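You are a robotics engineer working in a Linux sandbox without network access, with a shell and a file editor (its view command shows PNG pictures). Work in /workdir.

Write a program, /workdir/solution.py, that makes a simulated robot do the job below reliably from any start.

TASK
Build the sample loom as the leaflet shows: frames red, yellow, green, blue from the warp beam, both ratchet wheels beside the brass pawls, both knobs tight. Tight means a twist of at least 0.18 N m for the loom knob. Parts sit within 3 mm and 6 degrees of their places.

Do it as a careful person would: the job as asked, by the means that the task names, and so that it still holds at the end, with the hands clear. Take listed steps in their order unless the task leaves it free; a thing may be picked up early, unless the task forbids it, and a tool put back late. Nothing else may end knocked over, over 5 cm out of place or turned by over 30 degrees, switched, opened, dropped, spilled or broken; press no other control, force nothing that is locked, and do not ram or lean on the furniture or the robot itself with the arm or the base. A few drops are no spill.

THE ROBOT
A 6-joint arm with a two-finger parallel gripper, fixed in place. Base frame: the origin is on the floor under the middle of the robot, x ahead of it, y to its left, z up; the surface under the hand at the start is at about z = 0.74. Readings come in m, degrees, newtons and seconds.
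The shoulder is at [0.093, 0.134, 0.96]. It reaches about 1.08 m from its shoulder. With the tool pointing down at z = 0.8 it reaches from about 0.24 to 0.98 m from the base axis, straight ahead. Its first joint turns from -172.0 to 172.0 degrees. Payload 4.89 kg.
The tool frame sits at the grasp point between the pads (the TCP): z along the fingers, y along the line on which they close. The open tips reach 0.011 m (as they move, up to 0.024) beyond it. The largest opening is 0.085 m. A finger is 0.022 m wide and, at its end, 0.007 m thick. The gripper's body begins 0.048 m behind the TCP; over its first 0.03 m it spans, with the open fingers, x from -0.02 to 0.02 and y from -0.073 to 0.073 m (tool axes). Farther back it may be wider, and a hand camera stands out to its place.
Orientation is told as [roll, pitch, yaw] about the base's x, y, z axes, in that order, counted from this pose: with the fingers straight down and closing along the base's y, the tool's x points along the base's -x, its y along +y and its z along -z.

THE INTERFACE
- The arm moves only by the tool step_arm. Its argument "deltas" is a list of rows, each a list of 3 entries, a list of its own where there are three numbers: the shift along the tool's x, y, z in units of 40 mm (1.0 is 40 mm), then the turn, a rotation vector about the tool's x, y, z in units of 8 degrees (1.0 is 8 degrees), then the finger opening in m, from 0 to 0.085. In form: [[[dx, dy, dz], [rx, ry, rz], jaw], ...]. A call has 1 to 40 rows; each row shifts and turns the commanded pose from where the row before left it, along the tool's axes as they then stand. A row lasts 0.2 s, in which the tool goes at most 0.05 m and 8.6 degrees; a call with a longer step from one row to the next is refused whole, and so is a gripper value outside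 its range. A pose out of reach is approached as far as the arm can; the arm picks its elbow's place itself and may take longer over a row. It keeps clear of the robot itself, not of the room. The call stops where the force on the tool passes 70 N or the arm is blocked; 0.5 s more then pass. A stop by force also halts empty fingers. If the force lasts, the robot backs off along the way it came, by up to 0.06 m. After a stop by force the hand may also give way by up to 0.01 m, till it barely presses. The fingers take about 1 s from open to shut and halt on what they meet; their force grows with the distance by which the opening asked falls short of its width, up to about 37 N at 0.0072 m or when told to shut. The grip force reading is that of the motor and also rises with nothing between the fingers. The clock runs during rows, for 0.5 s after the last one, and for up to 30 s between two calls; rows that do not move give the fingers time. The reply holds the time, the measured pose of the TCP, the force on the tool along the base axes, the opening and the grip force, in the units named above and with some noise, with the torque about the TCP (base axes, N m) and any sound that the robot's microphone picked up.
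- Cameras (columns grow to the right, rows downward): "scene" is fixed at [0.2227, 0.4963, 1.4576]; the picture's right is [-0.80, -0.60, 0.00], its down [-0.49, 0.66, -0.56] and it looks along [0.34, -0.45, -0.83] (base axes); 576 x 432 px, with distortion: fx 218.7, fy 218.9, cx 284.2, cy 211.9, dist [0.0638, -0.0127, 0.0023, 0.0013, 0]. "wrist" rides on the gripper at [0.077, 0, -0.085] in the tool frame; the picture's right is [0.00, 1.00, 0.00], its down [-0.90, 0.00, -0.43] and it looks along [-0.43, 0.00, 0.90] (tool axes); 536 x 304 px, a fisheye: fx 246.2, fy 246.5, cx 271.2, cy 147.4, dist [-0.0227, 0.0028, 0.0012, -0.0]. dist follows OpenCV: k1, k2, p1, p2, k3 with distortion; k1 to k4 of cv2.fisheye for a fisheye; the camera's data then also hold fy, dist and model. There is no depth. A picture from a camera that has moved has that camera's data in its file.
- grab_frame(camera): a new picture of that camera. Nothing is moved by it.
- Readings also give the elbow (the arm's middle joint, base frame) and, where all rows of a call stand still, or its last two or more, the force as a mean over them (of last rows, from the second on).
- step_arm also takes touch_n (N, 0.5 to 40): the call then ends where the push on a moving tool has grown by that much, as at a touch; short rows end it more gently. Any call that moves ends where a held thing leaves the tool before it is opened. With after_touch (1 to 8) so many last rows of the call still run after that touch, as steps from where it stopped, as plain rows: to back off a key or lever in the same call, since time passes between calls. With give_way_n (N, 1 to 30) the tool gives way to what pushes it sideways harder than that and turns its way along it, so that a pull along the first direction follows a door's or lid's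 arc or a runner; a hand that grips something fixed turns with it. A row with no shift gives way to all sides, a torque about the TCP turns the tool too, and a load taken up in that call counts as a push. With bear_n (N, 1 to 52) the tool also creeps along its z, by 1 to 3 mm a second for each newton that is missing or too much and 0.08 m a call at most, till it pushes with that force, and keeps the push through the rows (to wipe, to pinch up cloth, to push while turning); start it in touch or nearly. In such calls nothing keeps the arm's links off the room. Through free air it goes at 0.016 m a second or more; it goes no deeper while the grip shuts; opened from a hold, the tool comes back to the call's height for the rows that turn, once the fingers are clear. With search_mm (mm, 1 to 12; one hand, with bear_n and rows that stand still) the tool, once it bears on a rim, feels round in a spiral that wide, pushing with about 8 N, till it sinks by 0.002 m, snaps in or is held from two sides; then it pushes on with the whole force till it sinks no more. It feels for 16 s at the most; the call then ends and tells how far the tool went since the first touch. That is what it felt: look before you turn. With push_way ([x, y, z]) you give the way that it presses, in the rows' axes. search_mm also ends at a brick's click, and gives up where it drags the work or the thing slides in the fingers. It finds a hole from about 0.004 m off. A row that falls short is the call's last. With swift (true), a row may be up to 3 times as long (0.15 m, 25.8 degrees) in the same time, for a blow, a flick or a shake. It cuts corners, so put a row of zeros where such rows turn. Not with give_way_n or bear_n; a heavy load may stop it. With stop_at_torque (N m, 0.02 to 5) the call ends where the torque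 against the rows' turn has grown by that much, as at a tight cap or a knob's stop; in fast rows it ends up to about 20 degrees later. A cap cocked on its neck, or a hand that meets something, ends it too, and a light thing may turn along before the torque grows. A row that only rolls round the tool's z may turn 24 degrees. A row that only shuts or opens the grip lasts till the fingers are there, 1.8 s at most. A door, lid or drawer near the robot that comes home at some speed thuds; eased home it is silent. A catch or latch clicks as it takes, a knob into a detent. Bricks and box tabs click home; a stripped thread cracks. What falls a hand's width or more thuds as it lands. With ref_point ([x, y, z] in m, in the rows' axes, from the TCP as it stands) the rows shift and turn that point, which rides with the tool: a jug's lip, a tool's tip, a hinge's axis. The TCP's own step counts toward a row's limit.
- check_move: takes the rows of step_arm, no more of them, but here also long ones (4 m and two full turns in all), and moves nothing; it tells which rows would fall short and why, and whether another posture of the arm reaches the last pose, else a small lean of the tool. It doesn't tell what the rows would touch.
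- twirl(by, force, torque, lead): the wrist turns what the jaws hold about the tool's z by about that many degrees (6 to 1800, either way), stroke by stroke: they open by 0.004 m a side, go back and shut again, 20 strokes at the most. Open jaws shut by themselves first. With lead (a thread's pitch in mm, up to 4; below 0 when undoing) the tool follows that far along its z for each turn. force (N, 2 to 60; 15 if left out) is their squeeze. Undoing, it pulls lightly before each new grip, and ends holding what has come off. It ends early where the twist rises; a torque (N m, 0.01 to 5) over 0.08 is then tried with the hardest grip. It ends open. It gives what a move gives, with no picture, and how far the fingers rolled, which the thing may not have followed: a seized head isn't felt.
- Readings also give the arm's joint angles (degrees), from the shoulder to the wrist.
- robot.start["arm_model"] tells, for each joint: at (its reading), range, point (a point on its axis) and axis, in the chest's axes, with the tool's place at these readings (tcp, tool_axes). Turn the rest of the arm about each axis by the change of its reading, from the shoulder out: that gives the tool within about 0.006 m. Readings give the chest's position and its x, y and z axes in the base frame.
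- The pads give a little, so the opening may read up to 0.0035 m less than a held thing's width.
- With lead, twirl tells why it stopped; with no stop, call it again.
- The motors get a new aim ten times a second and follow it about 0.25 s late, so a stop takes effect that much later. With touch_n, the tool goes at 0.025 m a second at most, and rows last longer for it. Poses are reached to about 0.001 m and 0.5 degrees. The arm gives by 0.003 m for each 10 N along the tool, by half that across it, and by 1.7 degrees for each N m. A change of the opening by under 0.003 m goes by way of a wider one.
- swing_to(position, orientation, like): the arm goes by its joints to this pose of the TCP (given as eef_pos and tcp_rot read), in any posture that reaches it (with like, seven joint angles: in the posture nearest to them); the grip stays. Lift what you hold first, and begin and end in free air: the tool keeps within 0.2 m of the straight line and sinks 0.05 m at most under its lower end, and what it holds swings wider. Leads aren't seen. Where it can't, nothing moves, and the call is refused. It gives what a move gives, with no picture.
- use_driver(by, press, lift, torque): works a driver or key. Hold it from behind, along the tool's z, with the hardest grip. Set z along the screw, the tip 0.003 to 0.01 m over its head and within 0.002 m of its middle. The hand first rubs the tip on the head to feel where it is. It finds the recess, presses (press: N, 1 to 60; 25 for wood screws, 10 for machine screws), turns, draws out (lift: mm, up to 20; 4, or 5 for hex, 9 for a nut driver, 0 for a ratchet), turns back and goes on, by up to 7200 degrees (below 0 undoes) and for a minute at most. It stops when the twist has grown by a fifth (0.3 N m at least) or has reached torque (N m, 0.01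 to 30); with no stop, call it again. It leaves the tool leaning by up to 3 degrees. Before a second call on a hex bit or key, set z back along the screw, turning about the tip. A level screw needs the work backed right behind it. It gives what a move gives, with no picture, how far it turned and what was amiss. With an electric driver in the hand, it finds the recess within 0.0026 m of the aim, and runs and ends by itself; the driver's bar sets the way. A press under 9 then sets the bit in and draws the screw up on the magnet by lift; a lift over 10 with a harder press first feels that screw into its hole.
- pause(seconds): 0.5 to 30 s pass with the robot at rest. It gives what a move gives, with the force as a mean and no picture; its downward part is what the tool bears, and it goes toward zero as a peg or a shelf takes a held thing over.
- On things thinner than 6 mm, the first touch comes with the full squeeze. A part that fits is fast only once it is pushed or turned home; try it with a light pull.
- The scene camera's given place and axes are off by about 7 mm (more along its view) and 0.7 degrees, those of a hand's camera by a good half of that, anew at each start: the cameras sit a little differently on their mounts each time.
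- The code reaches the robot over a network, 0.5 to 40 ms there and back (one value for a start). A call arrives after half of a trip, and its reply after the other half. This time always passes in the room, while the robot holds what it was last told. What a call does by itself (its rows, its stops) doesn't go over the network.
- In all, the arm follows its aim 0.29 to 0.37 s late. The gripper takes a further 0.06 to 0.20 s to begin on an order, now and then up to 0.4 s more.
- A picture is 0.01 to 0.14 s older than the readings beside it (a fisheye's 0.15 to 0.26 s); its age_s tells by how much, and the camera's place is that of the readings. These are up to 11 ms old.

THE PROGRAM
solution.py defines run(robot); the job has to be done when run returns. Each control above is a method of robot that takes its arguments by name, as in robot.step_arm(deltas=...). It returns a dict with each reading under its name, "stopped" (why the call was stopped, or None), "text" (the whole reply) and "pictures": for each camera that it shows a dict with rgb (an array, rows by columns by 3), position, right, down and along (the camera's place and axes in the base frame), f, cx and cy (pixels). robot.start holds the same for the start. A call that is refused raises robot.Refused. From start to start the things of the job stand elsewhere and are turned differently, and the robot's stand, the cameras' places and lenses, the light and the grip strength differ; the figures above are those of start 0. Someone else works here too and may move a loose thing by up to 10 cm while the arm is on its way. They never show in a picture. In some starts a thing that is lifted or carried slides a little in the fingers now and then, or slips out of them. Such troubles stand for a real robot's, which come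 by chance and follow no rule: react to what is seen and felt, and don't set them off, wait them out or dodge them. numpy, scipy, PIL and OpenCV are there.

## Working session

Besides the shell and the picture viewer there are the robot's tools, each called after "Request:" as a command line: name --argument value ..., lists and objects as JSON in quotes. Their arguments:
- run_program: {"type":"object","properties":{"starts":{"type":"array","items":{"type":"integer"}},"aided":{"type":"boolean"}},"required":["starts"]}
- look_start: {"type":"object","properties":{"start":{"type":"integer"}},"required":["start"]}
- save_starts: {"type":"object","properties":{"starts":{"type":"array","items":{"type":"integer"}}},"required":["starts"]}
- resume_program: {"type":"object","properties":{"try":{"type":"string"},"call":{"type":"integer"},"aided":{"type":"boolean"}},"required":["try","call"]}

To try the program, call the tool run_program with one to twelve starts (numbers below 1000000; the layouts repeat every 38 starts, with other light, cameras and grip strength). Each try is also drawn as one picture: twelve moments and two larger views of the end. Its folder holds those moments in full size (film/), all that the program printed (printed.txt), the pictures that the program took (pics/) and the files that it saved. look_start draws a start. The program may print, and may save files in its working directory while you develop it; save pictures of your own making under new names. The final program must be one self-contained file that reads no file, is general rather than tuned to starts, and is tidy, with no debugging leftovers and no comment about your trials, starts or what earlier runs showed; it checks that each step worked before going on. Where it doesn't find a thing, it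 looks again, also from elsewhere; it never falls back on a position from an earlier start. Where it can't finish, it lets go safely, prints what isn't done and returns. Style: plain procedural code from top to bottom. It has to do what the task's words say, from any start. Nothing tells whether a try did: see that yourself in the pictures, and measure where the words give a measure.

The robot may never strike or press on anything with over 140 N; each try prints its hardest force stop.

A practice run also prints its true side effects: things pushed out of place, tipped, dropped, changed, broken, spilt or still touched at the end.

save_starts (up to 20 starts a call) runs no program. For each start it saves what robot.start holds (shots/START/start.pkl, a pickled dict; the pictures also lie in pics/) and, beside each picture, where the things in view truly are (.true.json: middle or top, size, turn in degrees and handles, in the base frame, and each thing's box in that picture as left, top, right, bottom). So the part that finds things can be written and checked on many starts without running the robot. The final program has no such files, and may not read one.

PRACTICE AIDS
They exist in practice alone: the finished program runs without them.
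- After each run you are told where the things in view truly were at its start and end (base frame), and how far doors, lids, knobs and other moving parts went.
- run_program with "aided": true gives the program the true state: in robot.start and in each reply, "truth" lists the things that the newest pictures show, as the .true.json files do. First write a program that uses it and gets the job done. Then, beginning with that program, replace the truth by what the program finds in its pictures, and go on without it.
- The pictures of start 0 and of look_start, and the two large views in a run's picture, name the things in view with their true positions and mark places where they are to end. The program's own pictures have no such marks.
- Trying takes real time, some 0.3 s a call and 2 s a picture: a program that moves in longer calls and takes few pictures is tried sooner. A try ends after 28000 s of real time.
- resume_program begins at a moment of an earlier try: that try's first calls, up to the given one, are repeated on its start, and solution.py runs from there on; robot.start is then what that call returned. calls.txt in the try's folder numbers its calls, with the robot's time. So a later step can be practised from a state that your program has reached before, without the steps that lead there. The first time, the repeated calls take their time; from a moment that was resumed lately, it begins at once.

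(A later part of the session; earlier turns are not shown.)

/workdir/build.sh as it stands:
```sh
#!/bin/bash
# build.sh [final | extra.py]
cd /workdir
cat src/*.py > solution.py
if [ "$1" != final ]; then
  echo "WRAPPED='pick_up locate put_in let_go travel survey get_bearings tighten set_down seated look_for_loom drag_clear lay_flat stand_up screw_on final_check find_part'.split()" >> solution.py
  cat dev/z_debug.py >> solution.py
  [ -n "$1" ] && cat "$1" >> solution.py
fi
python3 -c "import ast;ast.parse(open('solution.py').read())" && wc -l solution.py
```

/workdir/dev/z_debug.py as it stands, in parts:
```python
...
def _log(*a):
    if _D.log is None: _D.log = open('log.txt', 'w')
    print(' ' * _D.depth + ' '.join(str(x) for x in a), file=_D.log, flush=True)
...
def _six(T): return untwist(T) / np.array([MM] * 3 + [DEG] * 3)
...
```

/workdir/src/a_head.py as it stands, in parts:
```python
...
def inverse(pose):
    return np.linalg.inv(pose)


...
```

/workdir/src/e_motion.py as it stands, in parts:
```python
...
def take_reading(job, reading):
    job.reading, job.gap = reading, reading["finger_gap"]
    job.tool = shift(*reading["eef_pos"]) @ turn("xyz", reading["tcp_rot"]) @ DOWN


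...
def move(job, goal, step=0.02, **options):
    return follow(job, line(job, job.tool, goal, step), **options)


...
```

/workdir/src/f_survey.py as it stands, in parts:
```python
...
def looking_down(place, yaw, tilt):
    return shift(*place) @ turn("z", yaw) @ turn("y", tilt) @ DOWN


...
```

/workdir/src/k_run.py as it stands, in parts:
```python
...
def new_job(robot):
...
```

```bash
cd /workdir; cut -c1-210 runs/008_start1/log.txt | grep -v '> travel' | awk '/warp beam/,0' | head -150 | tail -135; tail -1 runs/008_start1/log.txt
```

```text
  < find_part cpu 4s
  > find_part back cross beam
  < find_part cpu 5s
  > find_part castle board
  < find_part cpu 5s
  > find_part first knob
 warp beam [ 430.48 -615.15  775.14] yaw -44.29 tilt 0.6
 take-up roller [ 381.57 -666.69  771.06] yaw -44.78 tilt 0.2
 red heddle frame [ 811.62 -291.38  794.91] yaw 135.53 tilt 0.7
 yellow heddle frame [ 904.54 -198.49  796.11] yaw 135.53 tilt 0.4
 green heddle frame [ 780.78 -322.95  794.76] yaw 134.90 tilt 1.1
 blue heddle frame [ 872.72 -228.94  795.83] yaw 135.91 tilt 0.8
 reed [ 842.06 -259.08  787.83] yaw 136.29 tilt 2.3
 reed rail [ 285.34 -464.52  744.6 ] yaw 39.85 tilt 1.3
 back cross beam [ 759.72 -177.41  757.69] yaw 45.60 tilt 4.6
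 front cross beam [ 717.07 -135.72  757.35] yaw 45.79 tilt 4.5
 castle board [ 211.16 -830.83  745.16] yaw 106.51 tilt 0.5
 first knob [ 156.87 -653.92  759.55] yaw -5.99 tilt 9.5
 second knob [ 301.8  -525.96  757.93] yaw 5.22 tilt 6.4
 < sort_out cpu 50s
< get_bearings cpu 63s
> pick_up warp beam
 > locate warp beam
  > plan_grasp warp beam
  grasp [-10.    -0.    12.43  -0.    -0.    -0.  ] open 61
   #25 step_arm rows 7 {} t 79.9 p [ 488.8 -573.1  918.7] r [0.1, 0.6, -44.5] F [-0.2, 0.2, 1.1] T [0.01, 0.0, 0.0] gap 85.4 0.1 
  #26 photo
   #27 step_arm rows 5 {} t 81.7 p [ 422.9 -609.3  857.9] r [0.2, 0.3, -44.1] F [0.4, 0.2, -0.8] T [0.01, -0.01, -0.01] gap 85.4 0.1 
  #28 photo
  judge 2 q 0.70 [ 430.28 -616.17  773.39] yaw -44.77 tilt 1.0 truth d [ 1.28 -1.17  0.39] dyaw 0.2 tilt 0
  judge 2 q 0.57 [ 430.49 -616.51  773.48] yaw 134.96 tilt 2.1 truth d [ 1.49 -1.51  0.48] dyaw 180.0 tilt 0
  judge 1 q 0.68 [ 430.4  -616.04  773.05] yaw -44.63 tilt 0.6 truth d [ 1.4  -1.04  0.05] dyaw 0.4 tilt 0
  > plan_grasp warp beam
  grasp [-10.    -0.    12.43   0.    -0.     0.  ] open 61
 > creep_up_to
  #29 step_arm rows 4 {} t 84.0 p [ 424.4 -610.1  830.8] r [0.1, 0.8, -44.6] F [0.2, 0.1, -0.6] T [-0.04, -0.02, 0.01] gap 61.1 0.1 
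  #30 step_arm rows 3 {} t 85.3 p [ 424.9 -609.3  818.2] r [0.0, 1.4, -44.6] F [0.7, 0.5, 0.5] T [-0.04, -0.01, -0.01] gap 61.1 0.0 
  #31 step_arm rows 2 {} t 86.4 p [ 423.6 -609.5  818.4] r [-0.4, 0.8, -45.1] F [0.3, -0.1, -0.7] T [0.0, 0.01, -0.03] gap 61.1 0.1 
  #32 step_arm rows 2 {} t 87.5 p [ 423.1 -610.2  817.5] r [0.1, 0.9, -44.6] F [-0.8, 0.2, 0.3] T [0.01, 0.01, -0.02] gap 61.1 0.1 
  #33 step_arm rows 2 {} t 88.5 p [ 423.7 -609.5  817.4] r [0.1, 0.9, -44.6] F [0.1, -0.3, 0.8] T [-0.05, 0.02, 0.0] gap 61.1 0.0 
  #34 step_arm rows 2 {} t 89.6 p [ 423.7 -609.5  817.4] r [0.1, 0.9, -45.1] F [-0.5, 0.5, 0.1] T [0.0, -0.02, 0.01] gap 61.1 0.2 
  #35 step_arm rows 2 {} t 90.7 p [ 423.1 -610.4  818.6] r [0.0, 1.4, -44.6] F [-0.3, 0.6, -0.2] T [0.0, 0.02, -0.01] gap 61.1 0.0 
 crept [-0.06 -0.96 -0.61  0.    0.42 -0.17]
 #36 step_arm rows 12 {'touch_n': 3} t 93.8 p [ 423.9 -609.6  783.8] r [0.1, 0.9, -44.6] F [0.8, -0.2, -0.3] T [0.01, -0.02, 0.0] gap 61.1 0.1 
 #37 step_arm rows 1 {} t 95.9 p [ 423.8 -609.6  784.1] r [-0.3, 0.8, -45.0] F [0.0, 1.2, -0.3] T [-0.05, -0.08, 0.01] gap 41.1 23.8 
 #38 step_arm rows 7 {} t 98.0 p [ 424.3 -610.6  813.9] r [-0.3, 0.9, -45.0] F [0.2, -1.2, -1.9] T [0.01, 0.02, -0.03] gap 41.1 23.7 
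> put_in warp beam
  #39 step_arm rows 31 {} t 105.2 p [ 499.9 -368.1  846.6] r [-0.2, -0.2, 58.8] F [0.2, -0.5, -0.8] T [0.02, -0.02, -0.02] gap 41.1 23.5 
 #40 step_arm rows 3 {} t 106.5 p [ 502.  -371.7  826.2] r [-0.2, -0.2, 58.8] F [0.2, -0.6, -1.0] T [-0.02, 0.06, 0.02] gap 41.1 23.0 
 #41 photo
 grip q 0.55 [-9.45  0.23  9.39 -0.   -0.4  -0.19] truth d [1.19 1.63 1.85] dyaw -0.0 tilt 1
 loom q 0.56 [ 592.26 -413.63  741.14] yaw -31.20 tilt 0.0 truth d [1.25 2.4  1.14] dyaw 0.8 tilt 0
 > creep_up_to
  #42 step_arm rows 2 {} t 107.9 p [ 502.3 -369.5  821.8] r [-0.2, 0.3, 58.8] F [0.4, 0.5, -1.1] T [-0.02, -0.01, 0.02] gap 41.1 23.1 
  #43 step_arm rows 2 {} t 109.0 p [ 502.1 -370.1  817.9] r [0.3, 0.3, 58.3] F [0.5, -0.1, -1.4] T [0.03, 0.01, -0.02] gap 41.1 23.0 
  #44 step_arm rows 2 {} t 110.0 p [ 501.9 -370.4  816.8] r [0.0, 0.7, 58.7] F [0.2, 0.6, -1.5] T [0.01, 0.0, 0.01] gap 41.1 23.5 
  #45 step_arm rows 2 {} t 111.1 p [ 502.4 -369.7  816.2] r [0.0, 0.2, 58.7] F [0.0, -0.1, -1.8] T [-0.01, 0.03, 0.01] gap 41.1 23.3 
  #46 step_arm rows 2 {} t 112.2 p [ 501.7 -370.7  815.9] r [0.0, 0.7, 58.7] F [0.0, 0.5, -1.7] T [-0.03, 0.01, 0.04] gap 41.1 23.7 
  #47 step_arm rows 2 {} t 113.3 p [ 502.3 -370.   816.5] r [0.0, 0.2, 58.7] F [-0.8, -0.8, -1.9] T [0.0, 0.02, 0.0] gap 41.1 23.9 
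  #48 step_arm rows 2 {} t 114.4 p [ 502.2 -370.   816.5] r [0.0, 0.2, 58.7] F [-0.5, -0.1, -1.7] T [-0.02, 0.02, 0.02] gap 41.1 23.4 
 crept [-0.04 -0.19  0.05 -0.03 -0.21 -0.09]
 #49 step_arm rows 10 {'touch_n': 2} t 117.1 p [ 502.3 -370.1  807.2] r [0.0, 0.8, 58.2] F [-0.7, 0.4, -1.5] T [-0.01, 0.02, -0.01] gap 41.1 23.6 stopped in row 10: the force on the tool changed by as much as w
 #50 step_arm rows 3 {} t 118.3 p [ 502.7 -370.2  826.8] r [0.0, 0.3, 58.7] F [-0.5, 0.2, -1.5] T [0.01, 0.0, -0.02] gap 41.1 23.5 
 #51 photo
 grip q 0.57 [-9.45  0.29  9.33 -0.   -0.5  -0.23] truth d [0.98 2.07 1.07] dyaw -0.1 tilt 1
 loom q 0.63 [ 592.27 -413.65  741.31] yaw -31.19 tilt 0.0 truth d [1.24 2.37 1.31] dyaw 0.8 tilt 0
 > creep_up_to
  #52 step_arm rows 2 {} t 119.7 p [ 502.4 -368.8  820.7] r [0.0, 0.3, 58.7] F [0.5, -0.2, -0.4] T [0.0, 0.01, 0.0] gap 41.1 22.7 
  #53 step_arm rows 2 {} t 120.8 p [ 502.7 -369.   818.9] r [0.0, 0.8, 58.1] F [-0.7, -0.5, -1.3] T [-0.01, -0.03, -0.01] gap 41.1 23.4 
  #54 step_arm rows 2 {} t 121.9 p [ 501.9 -369.9  816.8] r [0.0, 0.3, 58.8] F [-0.8, -0.2, -0.4] T [0.02, 0.03, -0.03] gap 41.1 23.4 
  #55 step_arm rows 2 {} t 123.0 p [ 502.7 -369.1  817.7] r [0.0, 0.9, 58.7] F [0.3, -0.4, -0.8] T [-0.02, 0.0, 0.0] gap 41.1 23.5 
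 crept [-0.09 -0.08 -1.03 -0.03  0.39 -0.12]
 #56 step_arm rows 11 {'touch_n': 2} t 125.8 p [ 503.  -368.4  805.8] r [0.0, 0.4, 58.8] F [0.0, -0.8, -1.8] T [-0.02, -0.02, 0.0] gap 41.1 23.5 
 #57 step_arm rows 13 {'touch_n': 3} t 128.7 p [ 502.2 -369.6  795.9] r [0.0, 0.6, 58.3] F [0.1, 0.1, 0.6] T [-0.11, 0.09, 0.01] gap 41.1 23.7 stopped in row 12: the force on the tool changed by as much as was 
> let_go warp beam
 #58 step_arm rows 1 {} t 129.8 p [ 502.2 -369.6  795.9] r [0.0, 0.6, 58.3] F [0.8, 0.2, -0.2] T [-0.01, 0.0, 0.01] gap 51.8 0.1 
 #59 step_arm rows 6 {} t 131.7 p [ 502.3 -369.1  821.2] r [0.0, 0.6, 58.3] F [0.3, 0.9, 0.4] T [-0.02, 0.02, 0.01] gap 51.8 0.0 
 #60 step_arm rows 4 {} t 133.2 p [ 500.4 -369.9  860.6] r [0.0, 0.6, 58.3] F [0.2, -0.3, -1.1] T [-0.02, 0.01, 0.02] gap 51.8 0.0 
> pick_up take-up roller
 > locate take-up roller
  #61 step_arm rows 1 {} t 134.6 p [ 500.5 -369.9  860.6] r [0.0, 0.6, 58.3] F [0.1, -0.5, -0.7] T [0.02, 0.01, 0.02] gap 85.2 0.1 
  > plan_grasp take-up roller
  grasp [-10.    0.   13.7  -0.   -0.    0. ] open 50
   #62 step_arm rows 20 {} t 139.5 p [ 439.9 -623.3  914.3] r [0.2, 0.1, -44.6] F [0.6, -0.1, 0.2] T [-0.01, -0.01, 0.0] gap 85.2 0.0 
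  #63 photo
   #64 step_arm rows 5 {} t 141.2 p [ 374.8 -659.3  853.7] r [0.2, 0.1, -45.0] F [-0.4, -0.1, -0.9] T [0.01, 0.03, 0.04] gap 85.2 0.0 
  #65 photo
  judge 2 q 0.64 [ 380.73 -666.21  771.51] yaw -44.71 tilt 0.4 truth d [ 1.73 -1.21 -1.49] dyaw 0.3 tilt 0
  judge 2 q 0.45 [ 381.08 -666.57  771.27] yaw 135.27 tilt 0.1 truth d [ 2.08 -1.57 -1.73] dyaw -179.7 tilt 0
  judge 1 q 0.64 [ 380.66 -666.16  771.71] yaw -44.72 tilt 0.2 truth d [ 1.66 -1.16 -1.29] dyaw 0.3 tilt 0
  > plan_grasp take-up roller
  grasp [-10.    0.   13.7   0.   -0.    0. ] open 50
 > creep_up_to
  #66 step_arm rows 4 {} t 143.4 p [ 373.9 -658.7  830.9] r [0.0, -0.4, -44.6] F [0.1, 0.0, 0.3] T [-0.01, 0.01, -0.02] gap 50.6 0.0 
  #67 step_arm rows 3 {} t 144.7 p [ 374.2 -660.   817.4] r [0.0, -0.4, -44.6] F [-0.4, -0.1, 0.0] T [0.05, 0.01, 0.01] gap 50.6 0.2 
  #68 step_arm rows 2 {} t 145.8 p [ 372.7 -659.   817.6] r [0.0, -0.4, -44.6] F [0.2, 0.3, -0.4] T [-0.03, -0.02, 0.02] gap 50.6 0.0 
  #69 step_arm rows 2 {} t 146.8 p [ 373.6 -659.3  816.6] r [0.0, -0.4, -45.1] F [0.1, 0.0, 0.6] T [0.01, 0.0, 0.01] gap 50.6 0.1 
  #70 step_arm rows 2 {} t 147.9 p [ 373.4 -658.1  816.6] r [-0.1, 0.1, -44.6] F [0.0, -0.1, 0.1] T [0.0, 0.0, -0.01] gap 50.6 0.0 
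  #71 step_arm rows 2 {} t 149.0 p [ 372.9 -658.9  816.5] r [0.0, -0.4, -44.6] F [-0.4, -0.4, 0.6] T [-0.02, -0.02, 0.01] gap 50.6 0.2 
  #72 step_arm rows 2 {} t 150.1 p [ 372.9 -658.8  816.4] r [0.0, -0.4, -44.6] F [0.0, -0.1, 0.4] T [-0.01, -0.03, 0.03] gap 50.6 0.0 
 crept [ 0.49 -0.24  0.75 -0.   -0.04 -0.11]
 #73 step_arm rows 12 {'touch_n': 3} t 153.2 p [ 372.6 -659.1  786.1] r [0.0, -0.4, -44.6] F [0.2, -0.3, 0.1] T [-0.03, 0.0, -0.02] gap 50.6 0.1 
 #74 step_arm rows 1 {} t 154.7 p [ 372.6 -659.1  786.3] r [0.0, -0.4, -44.8] F [0.0, 0.4, 0.3] T [-0.07, -0.01, 0.02] gap 27.6 23.7 
 #75 step_arm rows 7 {} t 156.8 p [ 372.5 -658.7  816. ] r [0.0, -0.4, -44.8] F [-0.8, -1.9, -1.7] T [0.03, 0.0, 0.01] gap 27.6 23.6 
> put_in take-up roller
  #76 step_arm rows 24 {} t 162.4 p [ 674.9 -478.1  849.1] r [-0.3, 0.3, 58.4] F [-0.7, -0.2, -0.6] T [-0.01, 0.01, 0.02] gap 27.6 23.5 
 #77 step_arm rows 3 {} t 163.7 p [ 674.7 -475.3  832.2] r [0.3, -0.2, 59.0] F [0.6, -0.1, -1.0] T [-0.02, 0.0, -0.02] gap 27.6 24.1 
 #78 photo
 grip q 0.45 [-10.31   0.04  15.39  -0.     1.05  -0.34] truth d [ 1.41  1.61 -2.36] dyaw 0.3 tilt 0
 loom q 0.43 [ 591.58 -414.83  741.27] yaw -31.15 tilt 0.0 truth d [0.56 1.19 1.27] dyaw 0.9 tilt 0
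 > creep_up_to
  #79 step_arm rows 2 {} t 165.1 p [ 673.6 -476.7  827.8] r [-0.3, -1.2, 58.5] F [-0.6, -0.2, -2.0] T [-0.06, 0.0, 0.03] gap 27.6 23.9 
  #80 step_arm rows 2 {} t 166.1 p [ 673.8 -476.7  824.4] r [-0.3, -1.2, 58.5] F [0.2, 1.0, -1.6] T [-0.02, -0.02, 0.02] gap 27.6 23.9 
  #81 step_arm rows 2 {} t 167.2 p [ 674.1 -477.2  822.4] r [0.3, -0.7, 58.5] F [-0.4, 0.0, -1.0] T [-0.04, -0.01, -0.02] gap 27.6 23.8 
  #82 step_arm rows 2 {} t 168.3 p [ 674.  -477.3  822.1] r [0.2, -1.2, 58.5] F [0.3, -0.3, -1.2] T [-0.02, 0.02, -0.03] gap 27.6 23.9 
 crept [ 0.26 -0.3   0.41 -0.22 -0.15  0.02]
 #83 step_arm rows 9 {'touch_n': 2} t 170.8 p [ 673.9 -476.9  812.2] r [-0.2, -1.2, 58.5] F [-0.9, -0.2, -0.9] T [0.03, 0.01, -0.01] gap 27.6 23.3 
 #84 step_arm rows 14 {'touch_n': 3} t 174.3 p [ 674.8 -476.3  798.5] r [-0.3, -0.8, 58.5] F [0.0, 0.6, 0.9] T [-0.16, 0.09, -0.03] gap 27.6 24.2 
> let_go take-up roller
 #85 step_arm rows 1 {} t 175.6 p [ 674.5 -476.4  797.3] r [-0.3, -0.8, 58.5] F [-0.1, -0.3, -0.5] T [0.02, -0.01, 0.01] gap 41.0 0.1 
 #86 step_arm rows 6 {} t 177.4 p [ 674.3 -476.2  823.5] r [-0.3, -0.8, 58.5] F [0.8, -0.8, -0.9] T [0.01, 0.0, 0.01] gap 41.0 0.1 
 #87 step_arm rows 4 {} t 178.9 p [ 674.6 -476.5  862.9] r [-0.3, -0.8, 58.5] F [-1.1, 0.9, -1.2] T [0.0, -0.01, 0.03] gap 41.0 0.0 
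> pick_up red heddle frame
 > locate red heddle frame
  #88 step_arm rows 1 {} t 180.4 p [ 674.6 -476.5  862.9] r [-0.3, -0.8, 58.5] F [-0.8, 0.3, -0.1] T [0.01, -0.01, 0.0] gap 85.0 0.0 
  > plan_grasp red heddle frame
  grasp [-0.   -0.   47.59  0.   -0.    0.  ] open 28
   #89 step_arm rows 12 {} t 183.6 p [ 848.5 -228.5  972. ] r [0.4, -0.6, 135.6] F [-0.4, 1.2, -0.4] T [-0.03, 0.0, -0.04] gap 85.0 0.1 
  #90 photo
   #91 step_arm rows 5 {} t 185.3 p [ 812.2 -291.3  911.9] r [0.8, -0.2, 135.7] F [0.1, 0.1, 0.8] T [0.04, 0.06, 0.02] gap 85.0 0.1 
  #92 photo
  judge 2 q 0.75 [ 813.8  -294.05  792.92] yaw 135.58 tilt 0.1 truth d [ 0.8  -0.05 -0.08] dyaw -179.4 tilt 0
  judge 1 q 0.91 [ 813.55 -294.06  791.29] yaw 135.56 tilt 0.2 truth d [ 0.55 -0.06 -1.71] dyaw -179.4 tilt 0
  > plan_grasp red heddle frame
  grasp [ 0.    0.   47.59 -0.   -0.   -0.  ] open 28
real 472s cpu 72s calls 198 pics 30
```

```bash
cd /workdir; cat > dev/show.sh <<'E'
#!/bin/bash
# show.sh run 'from' [n]
awk "/$2/,0" /workdir/runs/$1/log.txt | grep -v '> travel\|> plan_grasp\|> creep\|photo$' | sed -e 's/step_arm //' -e 's/{} //' -e 's/stopped in row/STOP/' -e 's/: the force on the tool changed.*/ touch/' -e 's/, / /g' -e 's/  */ /g' | cut -c1-${W:-170} | head -${3:-60}
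E
chmod +x dev/show.sh; grep calib runs/008_*/log.txt | grep -v '>'; dev/show.sh 008_start1 'put_in red' 75
```

```text
runs/008_start1/log.txt: calib q 0.73 [ 4.99 -2.33  4.43  0.2   0.19  0.21] [ 592.19 -414.58  741.09] yaw -31.25 tilt 0.0 truth d [1.18 1.46 1.09] dyaw 0.7 tilt 0
runs/008_start7/log.txt: calib q 0.73 [-1.28  2.17  0.47 -0.5  -0.21 -0.25] [ 569.81 -453.79  738.66] yaw -19.39 tilt 0.0 truth d [-0.19  2.21 -1.34] dyaw -0.4 tilt 0
> put_in red heddle frame
 #102 rows 20 t 204.5 p [ 552.6 -389.3 976.5] r [0.0 0.1 59.0] F [0.1 0.3 0.4] T [-0.01 -0.01 -0.01] gap 8.1 24.0 
 #103 rows 3 t 205.8 p [ 553.8 -391.2 960.3] r [0.0 0.0 58.5] F [-0.5 -0.3 -0.6] T [0.02 -0.02 0.01] gap 8.1 23.8 
 grip q 0.87 [ 0.21 0.31 46.61 -0.14 -0.31 -0.03] truth d [-0.4 -0.26 0.63] dyaw -179.5 tilt 0
 loom q 0.65 [ 591.95 -414.27 741.25] yaw -31.27 tilt 0.0 truth d [0.93 1.75 1.25] dyaw 0.7 tilt 0
 #105 rows 2 t 207.3 p [ 554.5 -390.2 954.2] r [-0.1 0.1 58.5] F [0.1 0.7 -1.1] T [0.01 0.0 -0.03] gap 8.1 23.9 
 #106 rows 2 t 208.4 p [ 553.8 -390.9 951. ] r [0.0 0.6 59.0] F [-0.8 -0.3 -0.1] T [-0.01 -0.01 0.01] gap 8.1 24.1 
 #107 rows 2 t 209.4 p [ 554.3 -390.1 948.8] r [-0.5 0.0 59.0] F [-0.8 -0.2 0.2] T [0.01 -0.02 0.0] gap 8.1 24.0 
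 #108 rows 2 t 210.5 p [ 554.1 -391. 947.9] r [0.0 0.6 58.5] F [0.5 -0.5 -0.9] T [-0.02 0.0 -0.01] gap 8.1 23.7 
 #109 rows 2 t 211.6 p [ 553.8 -391.1 948.8] r [-0.1 0.0 58.5] F [-1.3 0.5 -0.4] T [0.03 -0.02 0.0] gap 8.1 23.6 
 #110 rows 2 t 212.7 p [ 554.3 -389.9 948.3] r [-0.5 0.6 59.0] F [0.5 -0.7 0.0] T [0.02 0.01 0.0] gap 8.1 24.0 
 #111 rows 2 t 213.8 p [ 553.4 -391. 948.1] r [-0.1 0.0 58.5] F [-0.4 0.3 -0.4] T [-0.02 0.0 -0.04] gap 8.1 24.0 
 #112 rows 2 t 214.9 p [ 553.4 -391. 947.9] r [0.0 0.5 58.5] F [0.2 0.7 -0.7] T [0.02 -0.02 0.01] gap 8.1 23.6 
 crept [ 0.59 0.17 0.94 -0.17 0.19 0.21]
 #113 rows 9 {'touch_n': 2} t 217.4 p [ 553.9 -389.2 939.2] r [-0.1 0.5 59.0] F [-0.2 0.3 -0.6] T [0.01 0.0 0.0] gap 8.1 23.9 
 #114 rows 20 {'touch_n': 4} t 222.1 p [ 554. -390.1 865.4] r [-0.3 0.2 58.8] F [0.3 0.7 -0.5] T [-0.03 0.02 -0.02] gap 8.1 23.8 
 #115 rows 9 {'touch_n': 3} t 224.1 p [ 553.6 -389.7 859.5] r [-0.3 0.2 58.8] F [0.1 0.0 0.3] T [0.0 -0.02 0.06] gap 8.1 23.8 STOP 7 touch
> let_go red heddle frame
 #116 rows 1 t 225.8 p [ 553.6 -389.7 859.6] r [-0.3 0.2 58.8] F [-0.2 -0.9 -0.3] T [-0.01 0.0 -0.03] gap 12.6 0.0 
 #117 rows 6 t 227.7 p [ 553.4 -389.9 884.7] r [-0.3 0.2 58.8] F [-0.1 0.3 0.2] T [-0.02 -0.03 0.01] gap 12.6 0.2 
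 #118 rows 4 t 229.2 p [ 554.1 -389.9 924.1] r [-0.3 0.2 58.8] F [0.7 0.0 -0.1] T [-0.02 -0.05 0.0] gap 12.6 0.1 
> pick_up yellow heddle frame
 > locate yellow heddle frame
 #119 rows 1 t 231.1 p [ 554.1 -389.9 924. ] r [-0.3 0.2 58.8] F [0.4 -0.3 -0.2] T [0.0 -0.02 0.04] gap 84.8 0.1 
 grasp [ 0. -0. 47.59 0. -0. 0. ] open 28
 #120 rows 12 t 234.2 p [ 838.5 -235.2 972.3] r [-0.2 0.1 135.3] F [-0.5 0.5 0.7] T [0.02 0.03 -0.02] gap 84.8 0.0 
 #122 rows 5 t 236.0 p [ 905.3 -199.3 913.7] r [-0.2 0.1 135.3] F [0.1 -0.8 0.5] T [0.01 -0.04 0.03] gap 84.8 0.1 
 judge 2 q 0.64 [ 907.25 -198.82 793.3 ] yaw 135.67 tilt 2.3 truth d [1.25 1.18 0.3 ] dyaw -179.3 tilt 0
 judge 1 q 0.89 [ 907.4 -198.99 793.71] yaw 135.65 tilt 2.3 truth d [1.4 1.01 0.71] dyaw -179.4 tilt 0
 grasp [-0. 0. 47.59 0. -0. -0. ] open 28
 #124 rows 4 t 238.0 p [ 905.2 -201.6 886.1] r [-2.5 0.1 135.8] F [0.8 -0.2 0.3] T [0.03 0.02 -0.01] gap 28.5 0.0 
 #125 rows 3 t 239.3 p [ 905.1 -201.7 873.5] r [-2.5 0.1 135.8] F [-0.5 1.0 -0.5] T [-0.01 -0.01 0.03] gap 28.5 0.2 
 #126 rows 2 t 240.3 p [ 905.5 -201. 872.7] r [-2.5 0.1 135.8] F [0.2 0.5 0.3] T [-0.02 0.01 -0.04] gap 28.5 0.1 
 #127 rows 2 t 241.4 p [ 904.3 -201.3 872.8] r [-2.1 -0.2 135.4] F [-0.7 -0.5 0.1] T [0.01 0.0 -0.01] gap 28.5 0.1 
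 #128 rows 2 t 242.5 p [ 904.9 -200.5 873.1] r [-2.2 0.3 135.9] F [-0.4 0.6 1.3] T [-0.01 0.05 0.0] gap 28.5 0.0 
 #129 rows 2 t 243.6 p [ 905.3 -202. 871.9] r [-2.5 -0.3 135.4] F [0.6 0.2 0.2] T [0.05 -0.01 0.0] gap 28.5 0.0 
 #130 rows 2 t 244.7 p [ 904.6 -200.2 872.1] r [-2.3 0.1 135.8] F [-0.7 0.4 -0.2] T [0.02 0.0 -0.01] gap 28.5 0.1 
 crept [-0.93 -0.4 0.74 -0.05 0.09 -0.14]
 #131 rows 12 {'touch_n': 3} t 247.8 p [ 906.9 -200.3 841.8] r [-2.3 0.1 135.8] F [-0.9 -1.0 -0.1] T [0.02 -0.02 0.0] gap 28.5 0.1 
 #132 rows 1 t 249.3 p [ 906.4 -200.8 841.8] r [-2.1 0.1 135.7] F [0.1 -0.6 0.4] T [-0.06 0.03 -0.05] gap 7.7 24.0 
 #133 rows 7 t 251.3 p [ 905.5 -201.2 871.9] r [-2.3 0.1 135.8] F [-0.1 -0.2 -0.2] T [0.01 -0.01 -0.01] gap 7.7 22.9 
> put_in yellow heddle frame
 #134 rows 24 t 257.3 p [ 570.6 -401.4 975.6] r [0.1 -0.1 58.6] F [-0.8 -0.1 -0.2] T [-0.04 0.0 -0.07] gap 7.7 24.0 
 #135 rows 3 t 258.6 p [ 570.4 -400. 961.4] r [0.2 0.4 58.6] F [-0.3 0.4 -0.2] T [-0.04 -0.01 0.03] gap 7.7 23.7 
 grip q 0.93 [-0.22 0.31 48.53 -0.04 -0.42 -0.26] truth d [ 0.42 0.03 -0.33] dyaw 179.9 tilt 0
 loom q 0.65 [ 592.27 -414.4 741.17] yaw -31.27 tilt 0.0 truth d [1.25 1.61 1.17] dyaw 0.7 tilt 0
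 #137 rows 2 t 260.1 p [ 571. -403. 956.2] r [-0.3 0.4 58.6] F [0.1 -0.2 -0.2] T [0.01 0.0 -0.01] gap 7.7 23.8 
 #138 rows 2 t 261.1 p [ 570.8 -401.4 952.1] r [0.2 0.4 58.7] F [-0.1 -0.6 -0.5] T [0.01 0.0 -0.01] gap 7.7 23.7 
 #139 rows 2 t 262.2 p [ 571.4 -401.7 950.6] r [-0.3 0.4 58.1] F [-0.4 0.3 -0.9] T [0.0 0.01 0.01] gap 7.7 23.9 
 #140 rows 2 t 263.3 p [ 570.4 -401.1 950.5] r [0.2 0.4 58.7] F [-0.3 1.0 -0.4] T [-0.01 0.0 0.02] gap 7.7 23.5 
 #141 rows 2 t 264.4 p [ 571.4 -401.6 950.5] r [-0.3 0.4 58.1] F [-0.2 0.5 -0.4] T [0.0 0.02 0.0] gap 7.7 23.8 
 #142 rows 2 t 265.5 p [ 571.4 -401.6 950.4] r [-0.3 0.4 58.7] F [-0.2 -0.9 -0.4] T [0.0 0.01 0.03] gap 7.7 23.8 
 #143 rows 2 t 266.6 p [ 571.5 -401.6 950.3] r [0.2 0.4 58.7] F [-0.8 -0.2 -0.3] T [-0.01 0.02 -0.01] gap 7.7 23.8 
 #144 rows 2 t 267.6 p [ 570.6 -401. 950.2] r [0.2 0.4 58.2] F [0.2 0.3 -0.4] T [-0.02 0.03 -0.01] gap 7.7 24.3 
 crept [-0.07 0.71 0.49 -0.27 -0.02 0.26]
 #145 rows 9 {'touch_n': 2} t 270.1 p [ 571.5 -401.4 941.8] r [-0.3 0.4 58.7] F [0.2 0.4 1.0] T [-0.01 0.01 0.04] gap 7.7 23.5 
 #146 rows 20 {'touch_n': 4} t 274.2 p [ 571.2 -401.8 881.6] r [-0.3 0.3 58.6] F [-0.8 0.2 -0.4] T [-0.03 0.01 -0.04] gap 7.7 24.0 STOP 17 touch
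 #147 rows 9 t 276.6 p [ 572.2 -402.4 960.3] r [-0.1 0.3 58.0] F [0.8 0.4 -0.8] T [-0.02 0.01 0.02] gap 7.7 23.3 
 grip q 0.92 [-0.04 0.9 47.15 -0.35 -0.43 -0.5 ] truth d [-0.27 -0.19 1.16] dyaw -179.5 tilt 1
 loom q 0.65 [ 592.29 -414.42 741.17] yaw -31.26 tilt 0.0 truth d [1.27 1.6 1.17] dyaw 0.7 tilt 0
 #149 rows 2 t 278.1 p [ 571.5 -399.9 953.8] r [-0.1 0.8 58.6] F [-0.3 0.8 -0.5] T [0.01 0.0 -0.02] gap 7.7 23.2 
 #150 rows 2 t 279.2 p [ 572.4 -400.6 951.2] r [-0.6 0.2 58.0] F [0.0 0.4 0.4] T [0.01 0.04 0.04] gap 7.7 23.8 
 #151 rows 2 t 280.3 p [ 572.1 -401.3 949.4] r [-0.1 0.2 58.5] F [0.5 -0.1 -0.7] T [0.02 0.02 -0.01] gap 7.7 24.0 
 #152 rows 2 t 281.4 p [ 572.5 -400.2 949.2] r [-0.6 0.8 57.9] F [0.0 -0.5 -1.0] T [0.01 0.01 0.02] gap 7.7 24.1 
 #153 rows 2 t 282.4 p [ 571.2 -400.4 949.1] r [-0.1 0.2 58.5] F [-0.2 0.5 -0.5] T [0.01 0.0 -0.02] gap 7.7 23.7 
 #154 rows 2 t 283.5 p [ 572.6 -400.3 949.1] r [-0.6 0.2 58.0] F [-0.2 0.6 -0.6] T [0.0 0.02 0.01] gap 7.7 24.2 
 #155 rows 2 t 284.6 p [ 571.1 -401. 948.9] r [-0.2 0.8 58.4] F [0.6 0.4 0.4] T [0.01 0.04 0.0] gap 7.7 23.8 
 #156 rows 2 t 285.7 p [ 572.6 -400.7 948.9] r [-0.3 0.3 58.4] F [-0.1 -0.9 -0.6] T [0.0 0.01 -0.04] gap 7.7 23.9 
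 crept [-0.21 -0.48 0.41 -0.07 -0.13 -0.17]
 #157 rows 10 {'touch_n': 2} t 287.6 p [ 571.5 -400.4 944.3] r [-0.4 0.4 58.3] F [0.2 -0.8 0.1] T [-0.02 0.0 -0.02] gap 7.7 23.5 STOP 7 touch
 #158 rows 3 t 288.9 p [ 572.1 -401.6 960.3] r [-0.3 0.4 57.8] F [0.5 -0.5 -0.5] T [0.0 0.02 -0.01] gap 7.7 24.3 
 grip q 0.79 [-0.06 0.78 47.57 -0.36 -0.45 -0.47] truth d [-0.28 0.42 0.52] dyaw -179.7 tilt 0
 loom q 0.65 [ 592.12 -414.44 741.16] yaw -31.25 tilt 0.0 truth d [1.1 1.58 1.16] dyaw 0.7 tilt 0
 #160 rows 2 t 290.4 p [ 570.2 -401.7 954.8] r [-0.3 0.4 58.3] F [-0.6 -0.2 -0.2] T [-0.02 0.02 -0.01] gap 7.7 23.5 
 #161 rows 2 t 291.5 p [ 571.2 -402.3 951.9] r [-0.8 0.4 58.3] F [0.8 0.0 -0.6] T [0.03 -0.02 -0.04] gap 7.7 23.8 
```

```bash
cd /workdir; cat > dev/x1.py <<'E'
def dev_run(robot):
    job=new_job(robot)
    move(job, looking_down((0.55,-0.35,1.05),40,0),0.04)
    base=job.tool.copy()
    def st(rows,tag):
        r=robot.r.step_arm(deltas=[[list(np.array(a[:3])/40),list(np.array(a[3:])/8),0.085] for a in rows]); take_reading(job,r)
        _log(tag,_six(inverse(base)@job.tool),r['joint angles'])
    Z=[0]*6
    for d in [0,0.1,0.1,0.1,0.1,-0.1,-0.1,-0.1,-0.1,-0.1,-0.1,-0.1,0.02,-0.02,0.3,-0.3,1,-1]:
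        st([[0,0,0,0,0,d],Z],f'yaw {d}')
    for d in [0.3,0.3,0.3,0.3,-0.3,-0.3,-0.3,-0.3,-0.3,-0.3,2,2,-2,-2]:
        st([[d,0,0,0,0,0],Z],f'x {d}')
    for d in [1,1,1,1,-1,-1,-1,3,3]:
        st([[0,0,d,0,0,0],Z],f'z {d}')
    for d in [2,-2,2,-2]:
        st([[d/10,0,0,0,0,0]]*10+[Z],f'slow x {d}')
    for k in range(3):
        r=robot.r.pause(seconds=0.5); _log(r['text'])
E
./build.sh dev/x1.py
```

```text
1179 solution.py
```

Request:
run_program --starts '[1]' --aided true

```text
start 1: the program ran to its end; ended at 62 s after 49 calls; force stops 0; side effects: none; picture: runs/009_start1/film.png
truly, at the start (base frame, m): loom frame middle [0.591, -0.416, 0.808], turned -32.0 degrees; red heddle frame middle [0.813, -0.294, 0.793], turned -135.0 degrees; yellow heddle frame middle [0.906, -0.2, 0.793], turned -135.0 degrees; green heddle frame middle [0.782, -0.325, 0.793], turned -135.0 degrees; blue heddle frame middle [0.875, -0.231, 0.793], turned -135.0 degrees; reed middle [0.844, -0.263, 0.785], turned -135.0 degrees; warp beam middle [0.429, -0.615, 0.773], turned -135.0 degrees; take-up roller middle [0.379, -0.665, 0.773], turned -135.0 degrees; cross beam middle [0.759, -0.178, 0.758], turned -45.0 degrees; cross beam middle [0.716, -0.136, 0.758], turned -45.0 degrees; reed rail middle [0.285, -0.463, 0.748], turned 129.0 degrees; castle board middle [0.209, -0.829, 0.746], turned 16.0 degrees; loom knob middle [0.301, -0.525, 0.758], turned -99.0 degrees; loom knob middle [0.156, -0.652, 0.758], turned -20.0 degrees; beam board middle [0.329, -0.654, 0.76], turned -135.0 degrees
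truly, at the end (base frame, m): loom frame middle [0.591, -0.416, 0.808], turned -32.0 degrees; red heddle frame middle [0.813, -0.294, 0.793], turned -135.0 degrees; yellow heddle frame middle [0.906, -0.2, 0.793], turned -135.0 degrees; green heddle frame middle [0.782, -0.325, 0.793], turned -135.0 degrees; blue heddle frame middle [0.875, -0.231, 0.793], turned -135.0 degrees; reed middle [0.844, -0.263, 0.785], turned -135.0 degrees; warp beam middle [0.429, -0.615, 0.773], turned -135.0 degrees; take-up roller middle [0.379, -0.665, 0.773], turned -135.0 degrees; cross beam middle [0.759, -0.178, 0.758], turned -45.0 degrees; cross beam middle [0.716, -0.136, 0.758], turned -45.0 degrees; reed rail middle [0.285, -0.463, 0.748], turned 129.0 degrees; castle board middle [0.209, -0.829, 0.746], turned 16.0 degrees; loom knob middle [0.301, -0.525, 0.758], turned -99.0 degrees; loom knob middle [0.156, -0.652, 0.758], turned -20.0 degrees; shaft board middle [0.794, -0.214, 0.756], turned -135.0 degrees
```

```bash
cd /workdir; cat runs/009_start1/log.txt | cut -c1-200 | head -66
```

```text
#1 step_arm rows 13 {} t 3.3 p [ 550.5 -350.  1050.7] r [-0.1, 0.0, 39.9] F [0.0, -0.2, 0.2] T [0.01, -0.04, 0.0] gap 85.4 0.1 
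yaw 0 [-0.14  0.01  0.2  -0.1   0.1  -0.  ] [-48.3, 14.1, 0.0, 87.6, 101.7, 90.1, -88.2]
yaw 0.1 [-0.  -0.  -0.8 -0.1  0.1 -0. ] [-48.3, 14.1, 0.0, 87.5, 101.6, 90.1, -88.2]
yaw 0.1 [-0.  -0.  -0.8 -0.1  0.1 -0. ] [-48.3, 14.1, 0.0, 87.5, 101.6, 90.1, -88.2]
yaw 0.1 [ 0.69 -0.2  -0.1  -0.1   0.1  -0.  ] [-48.4, 14.1, 0.0, 87.6, 101.7, 90.1, -88.3]
yaw 0.1 [ 0.63 -0.13 -0.2  -0.1   0.1   0.5 ] [-48.4, 14.1, 0.0, 87.6, 101.7, 90.1, -87.8]
yaw -0.1 [ 0.63 -0.13 -0.2  -0.1   0.1   0.5 ] [-48.4, 14.1, 0.0, 87.6, 101.7, 90.1, -87.8]
yaw -0.1 [ 0.55 -0.19 -0.2  -0.1   0.1  -0.  ] [-48.4, 14.1, 0.0, 87.6, 101.7, 90.1, -88.3]
yaw -0.1 [ 0.55 -0.19 -0.2  -0.1   0.1  -0.  ] [-48.4, 14.1, 0.0, 87.6, 101.7, 90.1, -88.3]
yaw -0.1 [ 0.63 -0.13 -0.2  -0.1   0.1  -0.  ] [-48.4, 14.1, 0.0, 87.6, 101.7, 90.1, -88.3]
yaw -0.1 [ 0.55 -0.19 -0.2  -0.1   0.1  -0.  ] [-48.4, 14.1, 0.0, 87.6, 101.7, 90.1, -88.3]
yaw -0.1 [ 0.55 -0.19 -0.2  -0.1   0.1  -0.  ] [-48.4, 14.1, 0.0, 87.6, 101.7, 90.1, -88.3]
yaw -0.1 [-0.68  0.34 -0.1  -0.1   0.1  -0.5 ] [-48.3, 14.1, 0.0, 87.6, 101.7, 90.1, -88.7]
yaw 0.02 [ 0.56 -0.05  0.   -0.1   0.1  -0.5 ] [-48.4, 14.1, 0.0, 87.6, 101.7, 90.1, -88.8]
yaw -0.02 [ 0.58  0.09  0.1  -0.1   0.1  -0.5 ] [-48.4, 14.1, 0.0, 87.6, 101.7, 90.1, -88.8]
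yaw 0.3 [ 0.5   0.03 -0.   -0.1   0.1  -0.  ] [-48.4, 14.1, 0.0, 87.6, 101.7, 90.1, -88.3]
yaw -0.3 [ 0.86  0.85 -0.2   0.    0.1  -0.5 ] [-48.4, 13.9, 0.0, 87.8, 101.8, 90.1, -88.9]
yaw 1 [ 0.78  0.78 -0.1  -0.    0.1   0.5 ] [-48.4, 13.9, 0.0, 87.8, 101.8, 90.1, -87.8]
yaw -1 [ 0.78  0.78 -0.1  -0.1   0.1  -0.5 ] [-48.4, 13.9, 0.0, 87.8, 101.8, 90.1, -88.8]
x 0.3 [ 0.78  0.78 -0.1   0.    0.1  -0.4 ] [-48.4, 13.9, 0.0, 87.8, 101.8, 90.1, -88.7]
x 0.3 [ 0.78  0.78 -0.1  -0.1   0.1  -0.4 ] [-48.4, 13.9, 0.0, 87.8, 101.8, 90.1, -88.7]
x 0.3 [ 0.78  0.78 -0.1   0.    0.1  -0.4 ] [-48.4, 13.9, 0.0, 87.8, 101.8, 90.1, -88.7]
x 0.3 [ 1.54  0.5  -0.2   0.    0.1  -0.4 ] [-48.5, 14.0, 0.0, 87.8, 101.8, 90.1, -88.8]
x -0.3 [ 1.54  0.5  -0.2   0.    0.1  -0.4 ] [-48.5, 14.0, 0.0, 87.8, 101.8, 90.1, -88.8]
x -0.3 [ 0.59  1.01 -0.1   0.    0.1  -0.4 ] [-48.4, 13.9, 0.0, 87.8, 101.8, 90.1, -88.7]
x -0.3 [ 0.65  0.94 -0.1   0.    0.1  -0.4 ] [-48.4, 13.9, 0.0, 87.8, 101.8, 90.1, -88.7]
x -0.3 [ 0.59  1.01 -0.1   0.    0.1  -0.4 ] [-48.4, 13.9, 0.0, 87.8, 101.8, 90.1, -88.7]
x -0.3 [ 0.59  1.01 -0.1   0.    0.1  -0.4 ] [-48.4, 13.9, 0.0, 87.8, 101.8, 90.1, -88.7]
x -0.3 [ 0.59  1.01 -0.1   0.    0.1  -0.4 ] [-48.4, 13.9, 0.0, 87.8, 101.8, 90.1, -88.7]
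x 2 [ 1.47  0.58 -0.1   0.    0.1  -0.4 ] [-48.5, 14.0, 0.0, 87.8, 101.8, 90.1, -88.8]
x 2 [ 3.84  0.87  0.7   0.    0.1  -0.4 ] [-48.7, 13.9, 0.0, 88.0, 101.9, 90.1, -89.0]
x -2 [ 1.83  0.62  0.1  -0.1   0.1  -0.5 ] [-48.5, 13.9, 0.0, 87.8, 101.8, 90.1, -88.9]
x -2 [-0.23  0.59 -0.    0.    0.1  -0.4 ] [-48.3, 14.0, 0.0, 87.7, 101.8, 90.1, -88.7]
z 1 [ 0.03  0.28  1.3  -0.1   0.1  -0.4 ] [-48.3, 14.1, 0.0, 87.8, 101.9, 90.1, -88.7]
z 1 [-0.1   0.44  2.1  -0.1   0.1  -0.4 ] [-48.3, 14.1, 0.0, 87.9, 102.1, 90.1, -88.7]
z 1 [-0.04  0.37  4.1  -0.1   0.1  -0.4 ] [-48.3, 14.2, 0.0, 88.2, 102.4, 90.1, -88.7]
z 1 [-0.04  0.37  4.1   0.    0.1  -0.4 ] [-48.3, 14.2, 0.0, 88.2, 102.4, 90.1, -88.7]
z -1 [-0.04  0.36  3.1   0.    0.1  -0.4 ] [-48.3, 14.1, 0.0, 88.0, 102.2, 90.1, -88.7]
z -1 [-0.18  0.37  2.    0.    0.1  -0.4 ] [-48.3, 14.1, 0.0, 87.9, 102.1, 90.1, -88.7]
z -1 [-0.18  0.37  1.2   0.    0.1  -0.4 ] [-48.3, 14.1, 0.0, 87.8, 101.9, 90.1, -88.7]
z 3 [-0.18  0.38  4.2  -0.1   0.1  -0.4 ] [-48.3, 14.2, 0.0, 88.2, 102.4, 90.1, -88.7]
z 3 [ 0.77 -0.13  7.3  -0.1   0.1  -0.4 ] [-48.4, 14.3, 0.0, 88.5, 102.8, 90.1, -88.8]
slow x 2 [ 1.63 -0.06  7.4  -0.1   0.1  -0.4 ] [-48.5, 14.3, 0.0, 88.5, 102.8, 90.1, -88.8]
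slow x -2 [ 0.8   1.08  7.3   0.    0.1  -0.4 ] [-48.4, 14.1, 0.0, 88.7, 102.8, 90.1, -88.8]
slow x 2 [ 1.57  0.94  7.4  -0.1   0.1  -0.4 ] [-48.5, 14.1, 0.0, 88.7, 102.8, 90.1, -88.8]
slow x -2 [ 0.31  0.27  7.4  -0.1   0.1  -0.4 ] [-48.4, 14.3, 0.0, 88.5, 102.8, 90.1, -88.7]
time: 60.3
eef_pos: [0.5501, -0.35, 1.0433]
tcp_rot: [0.0, 0.1, 40.3]
contact_force: [-1.0, -0.1, -0.2]
mean force: [0.11, 0.22, 0.02]
wrist_torque: [0.01, 0.01, -0.02]
finger_gap: 0.0854
grasp_force: 0.1
joint angles: [-48.4, 14.3, 0.0, 88.5, 102.8, 90.1, -88.7]
elbow: [0.1364, -0.0729, 1.3718]
chest position: [-0.0, 0.0001, 0.9599]
chest axes: [[1.0, 0.0, 0.0], [0.0, 1.0, 0.0], [0.0, 0.0, 1.0]]
time: 61.3
eef_pos: [0.5501, -0.35, 1.0433]
tcp_rot: [0.0, 0.1, 40.3]
contact_force: [-0.3, -0.4, 0.3]
mean force: [0.21, -0.18, -0.15]
wrist_torque: [0.01, -0.02, -0.01]
finger_gap: 0.0854
grasp_force: 0.0
```

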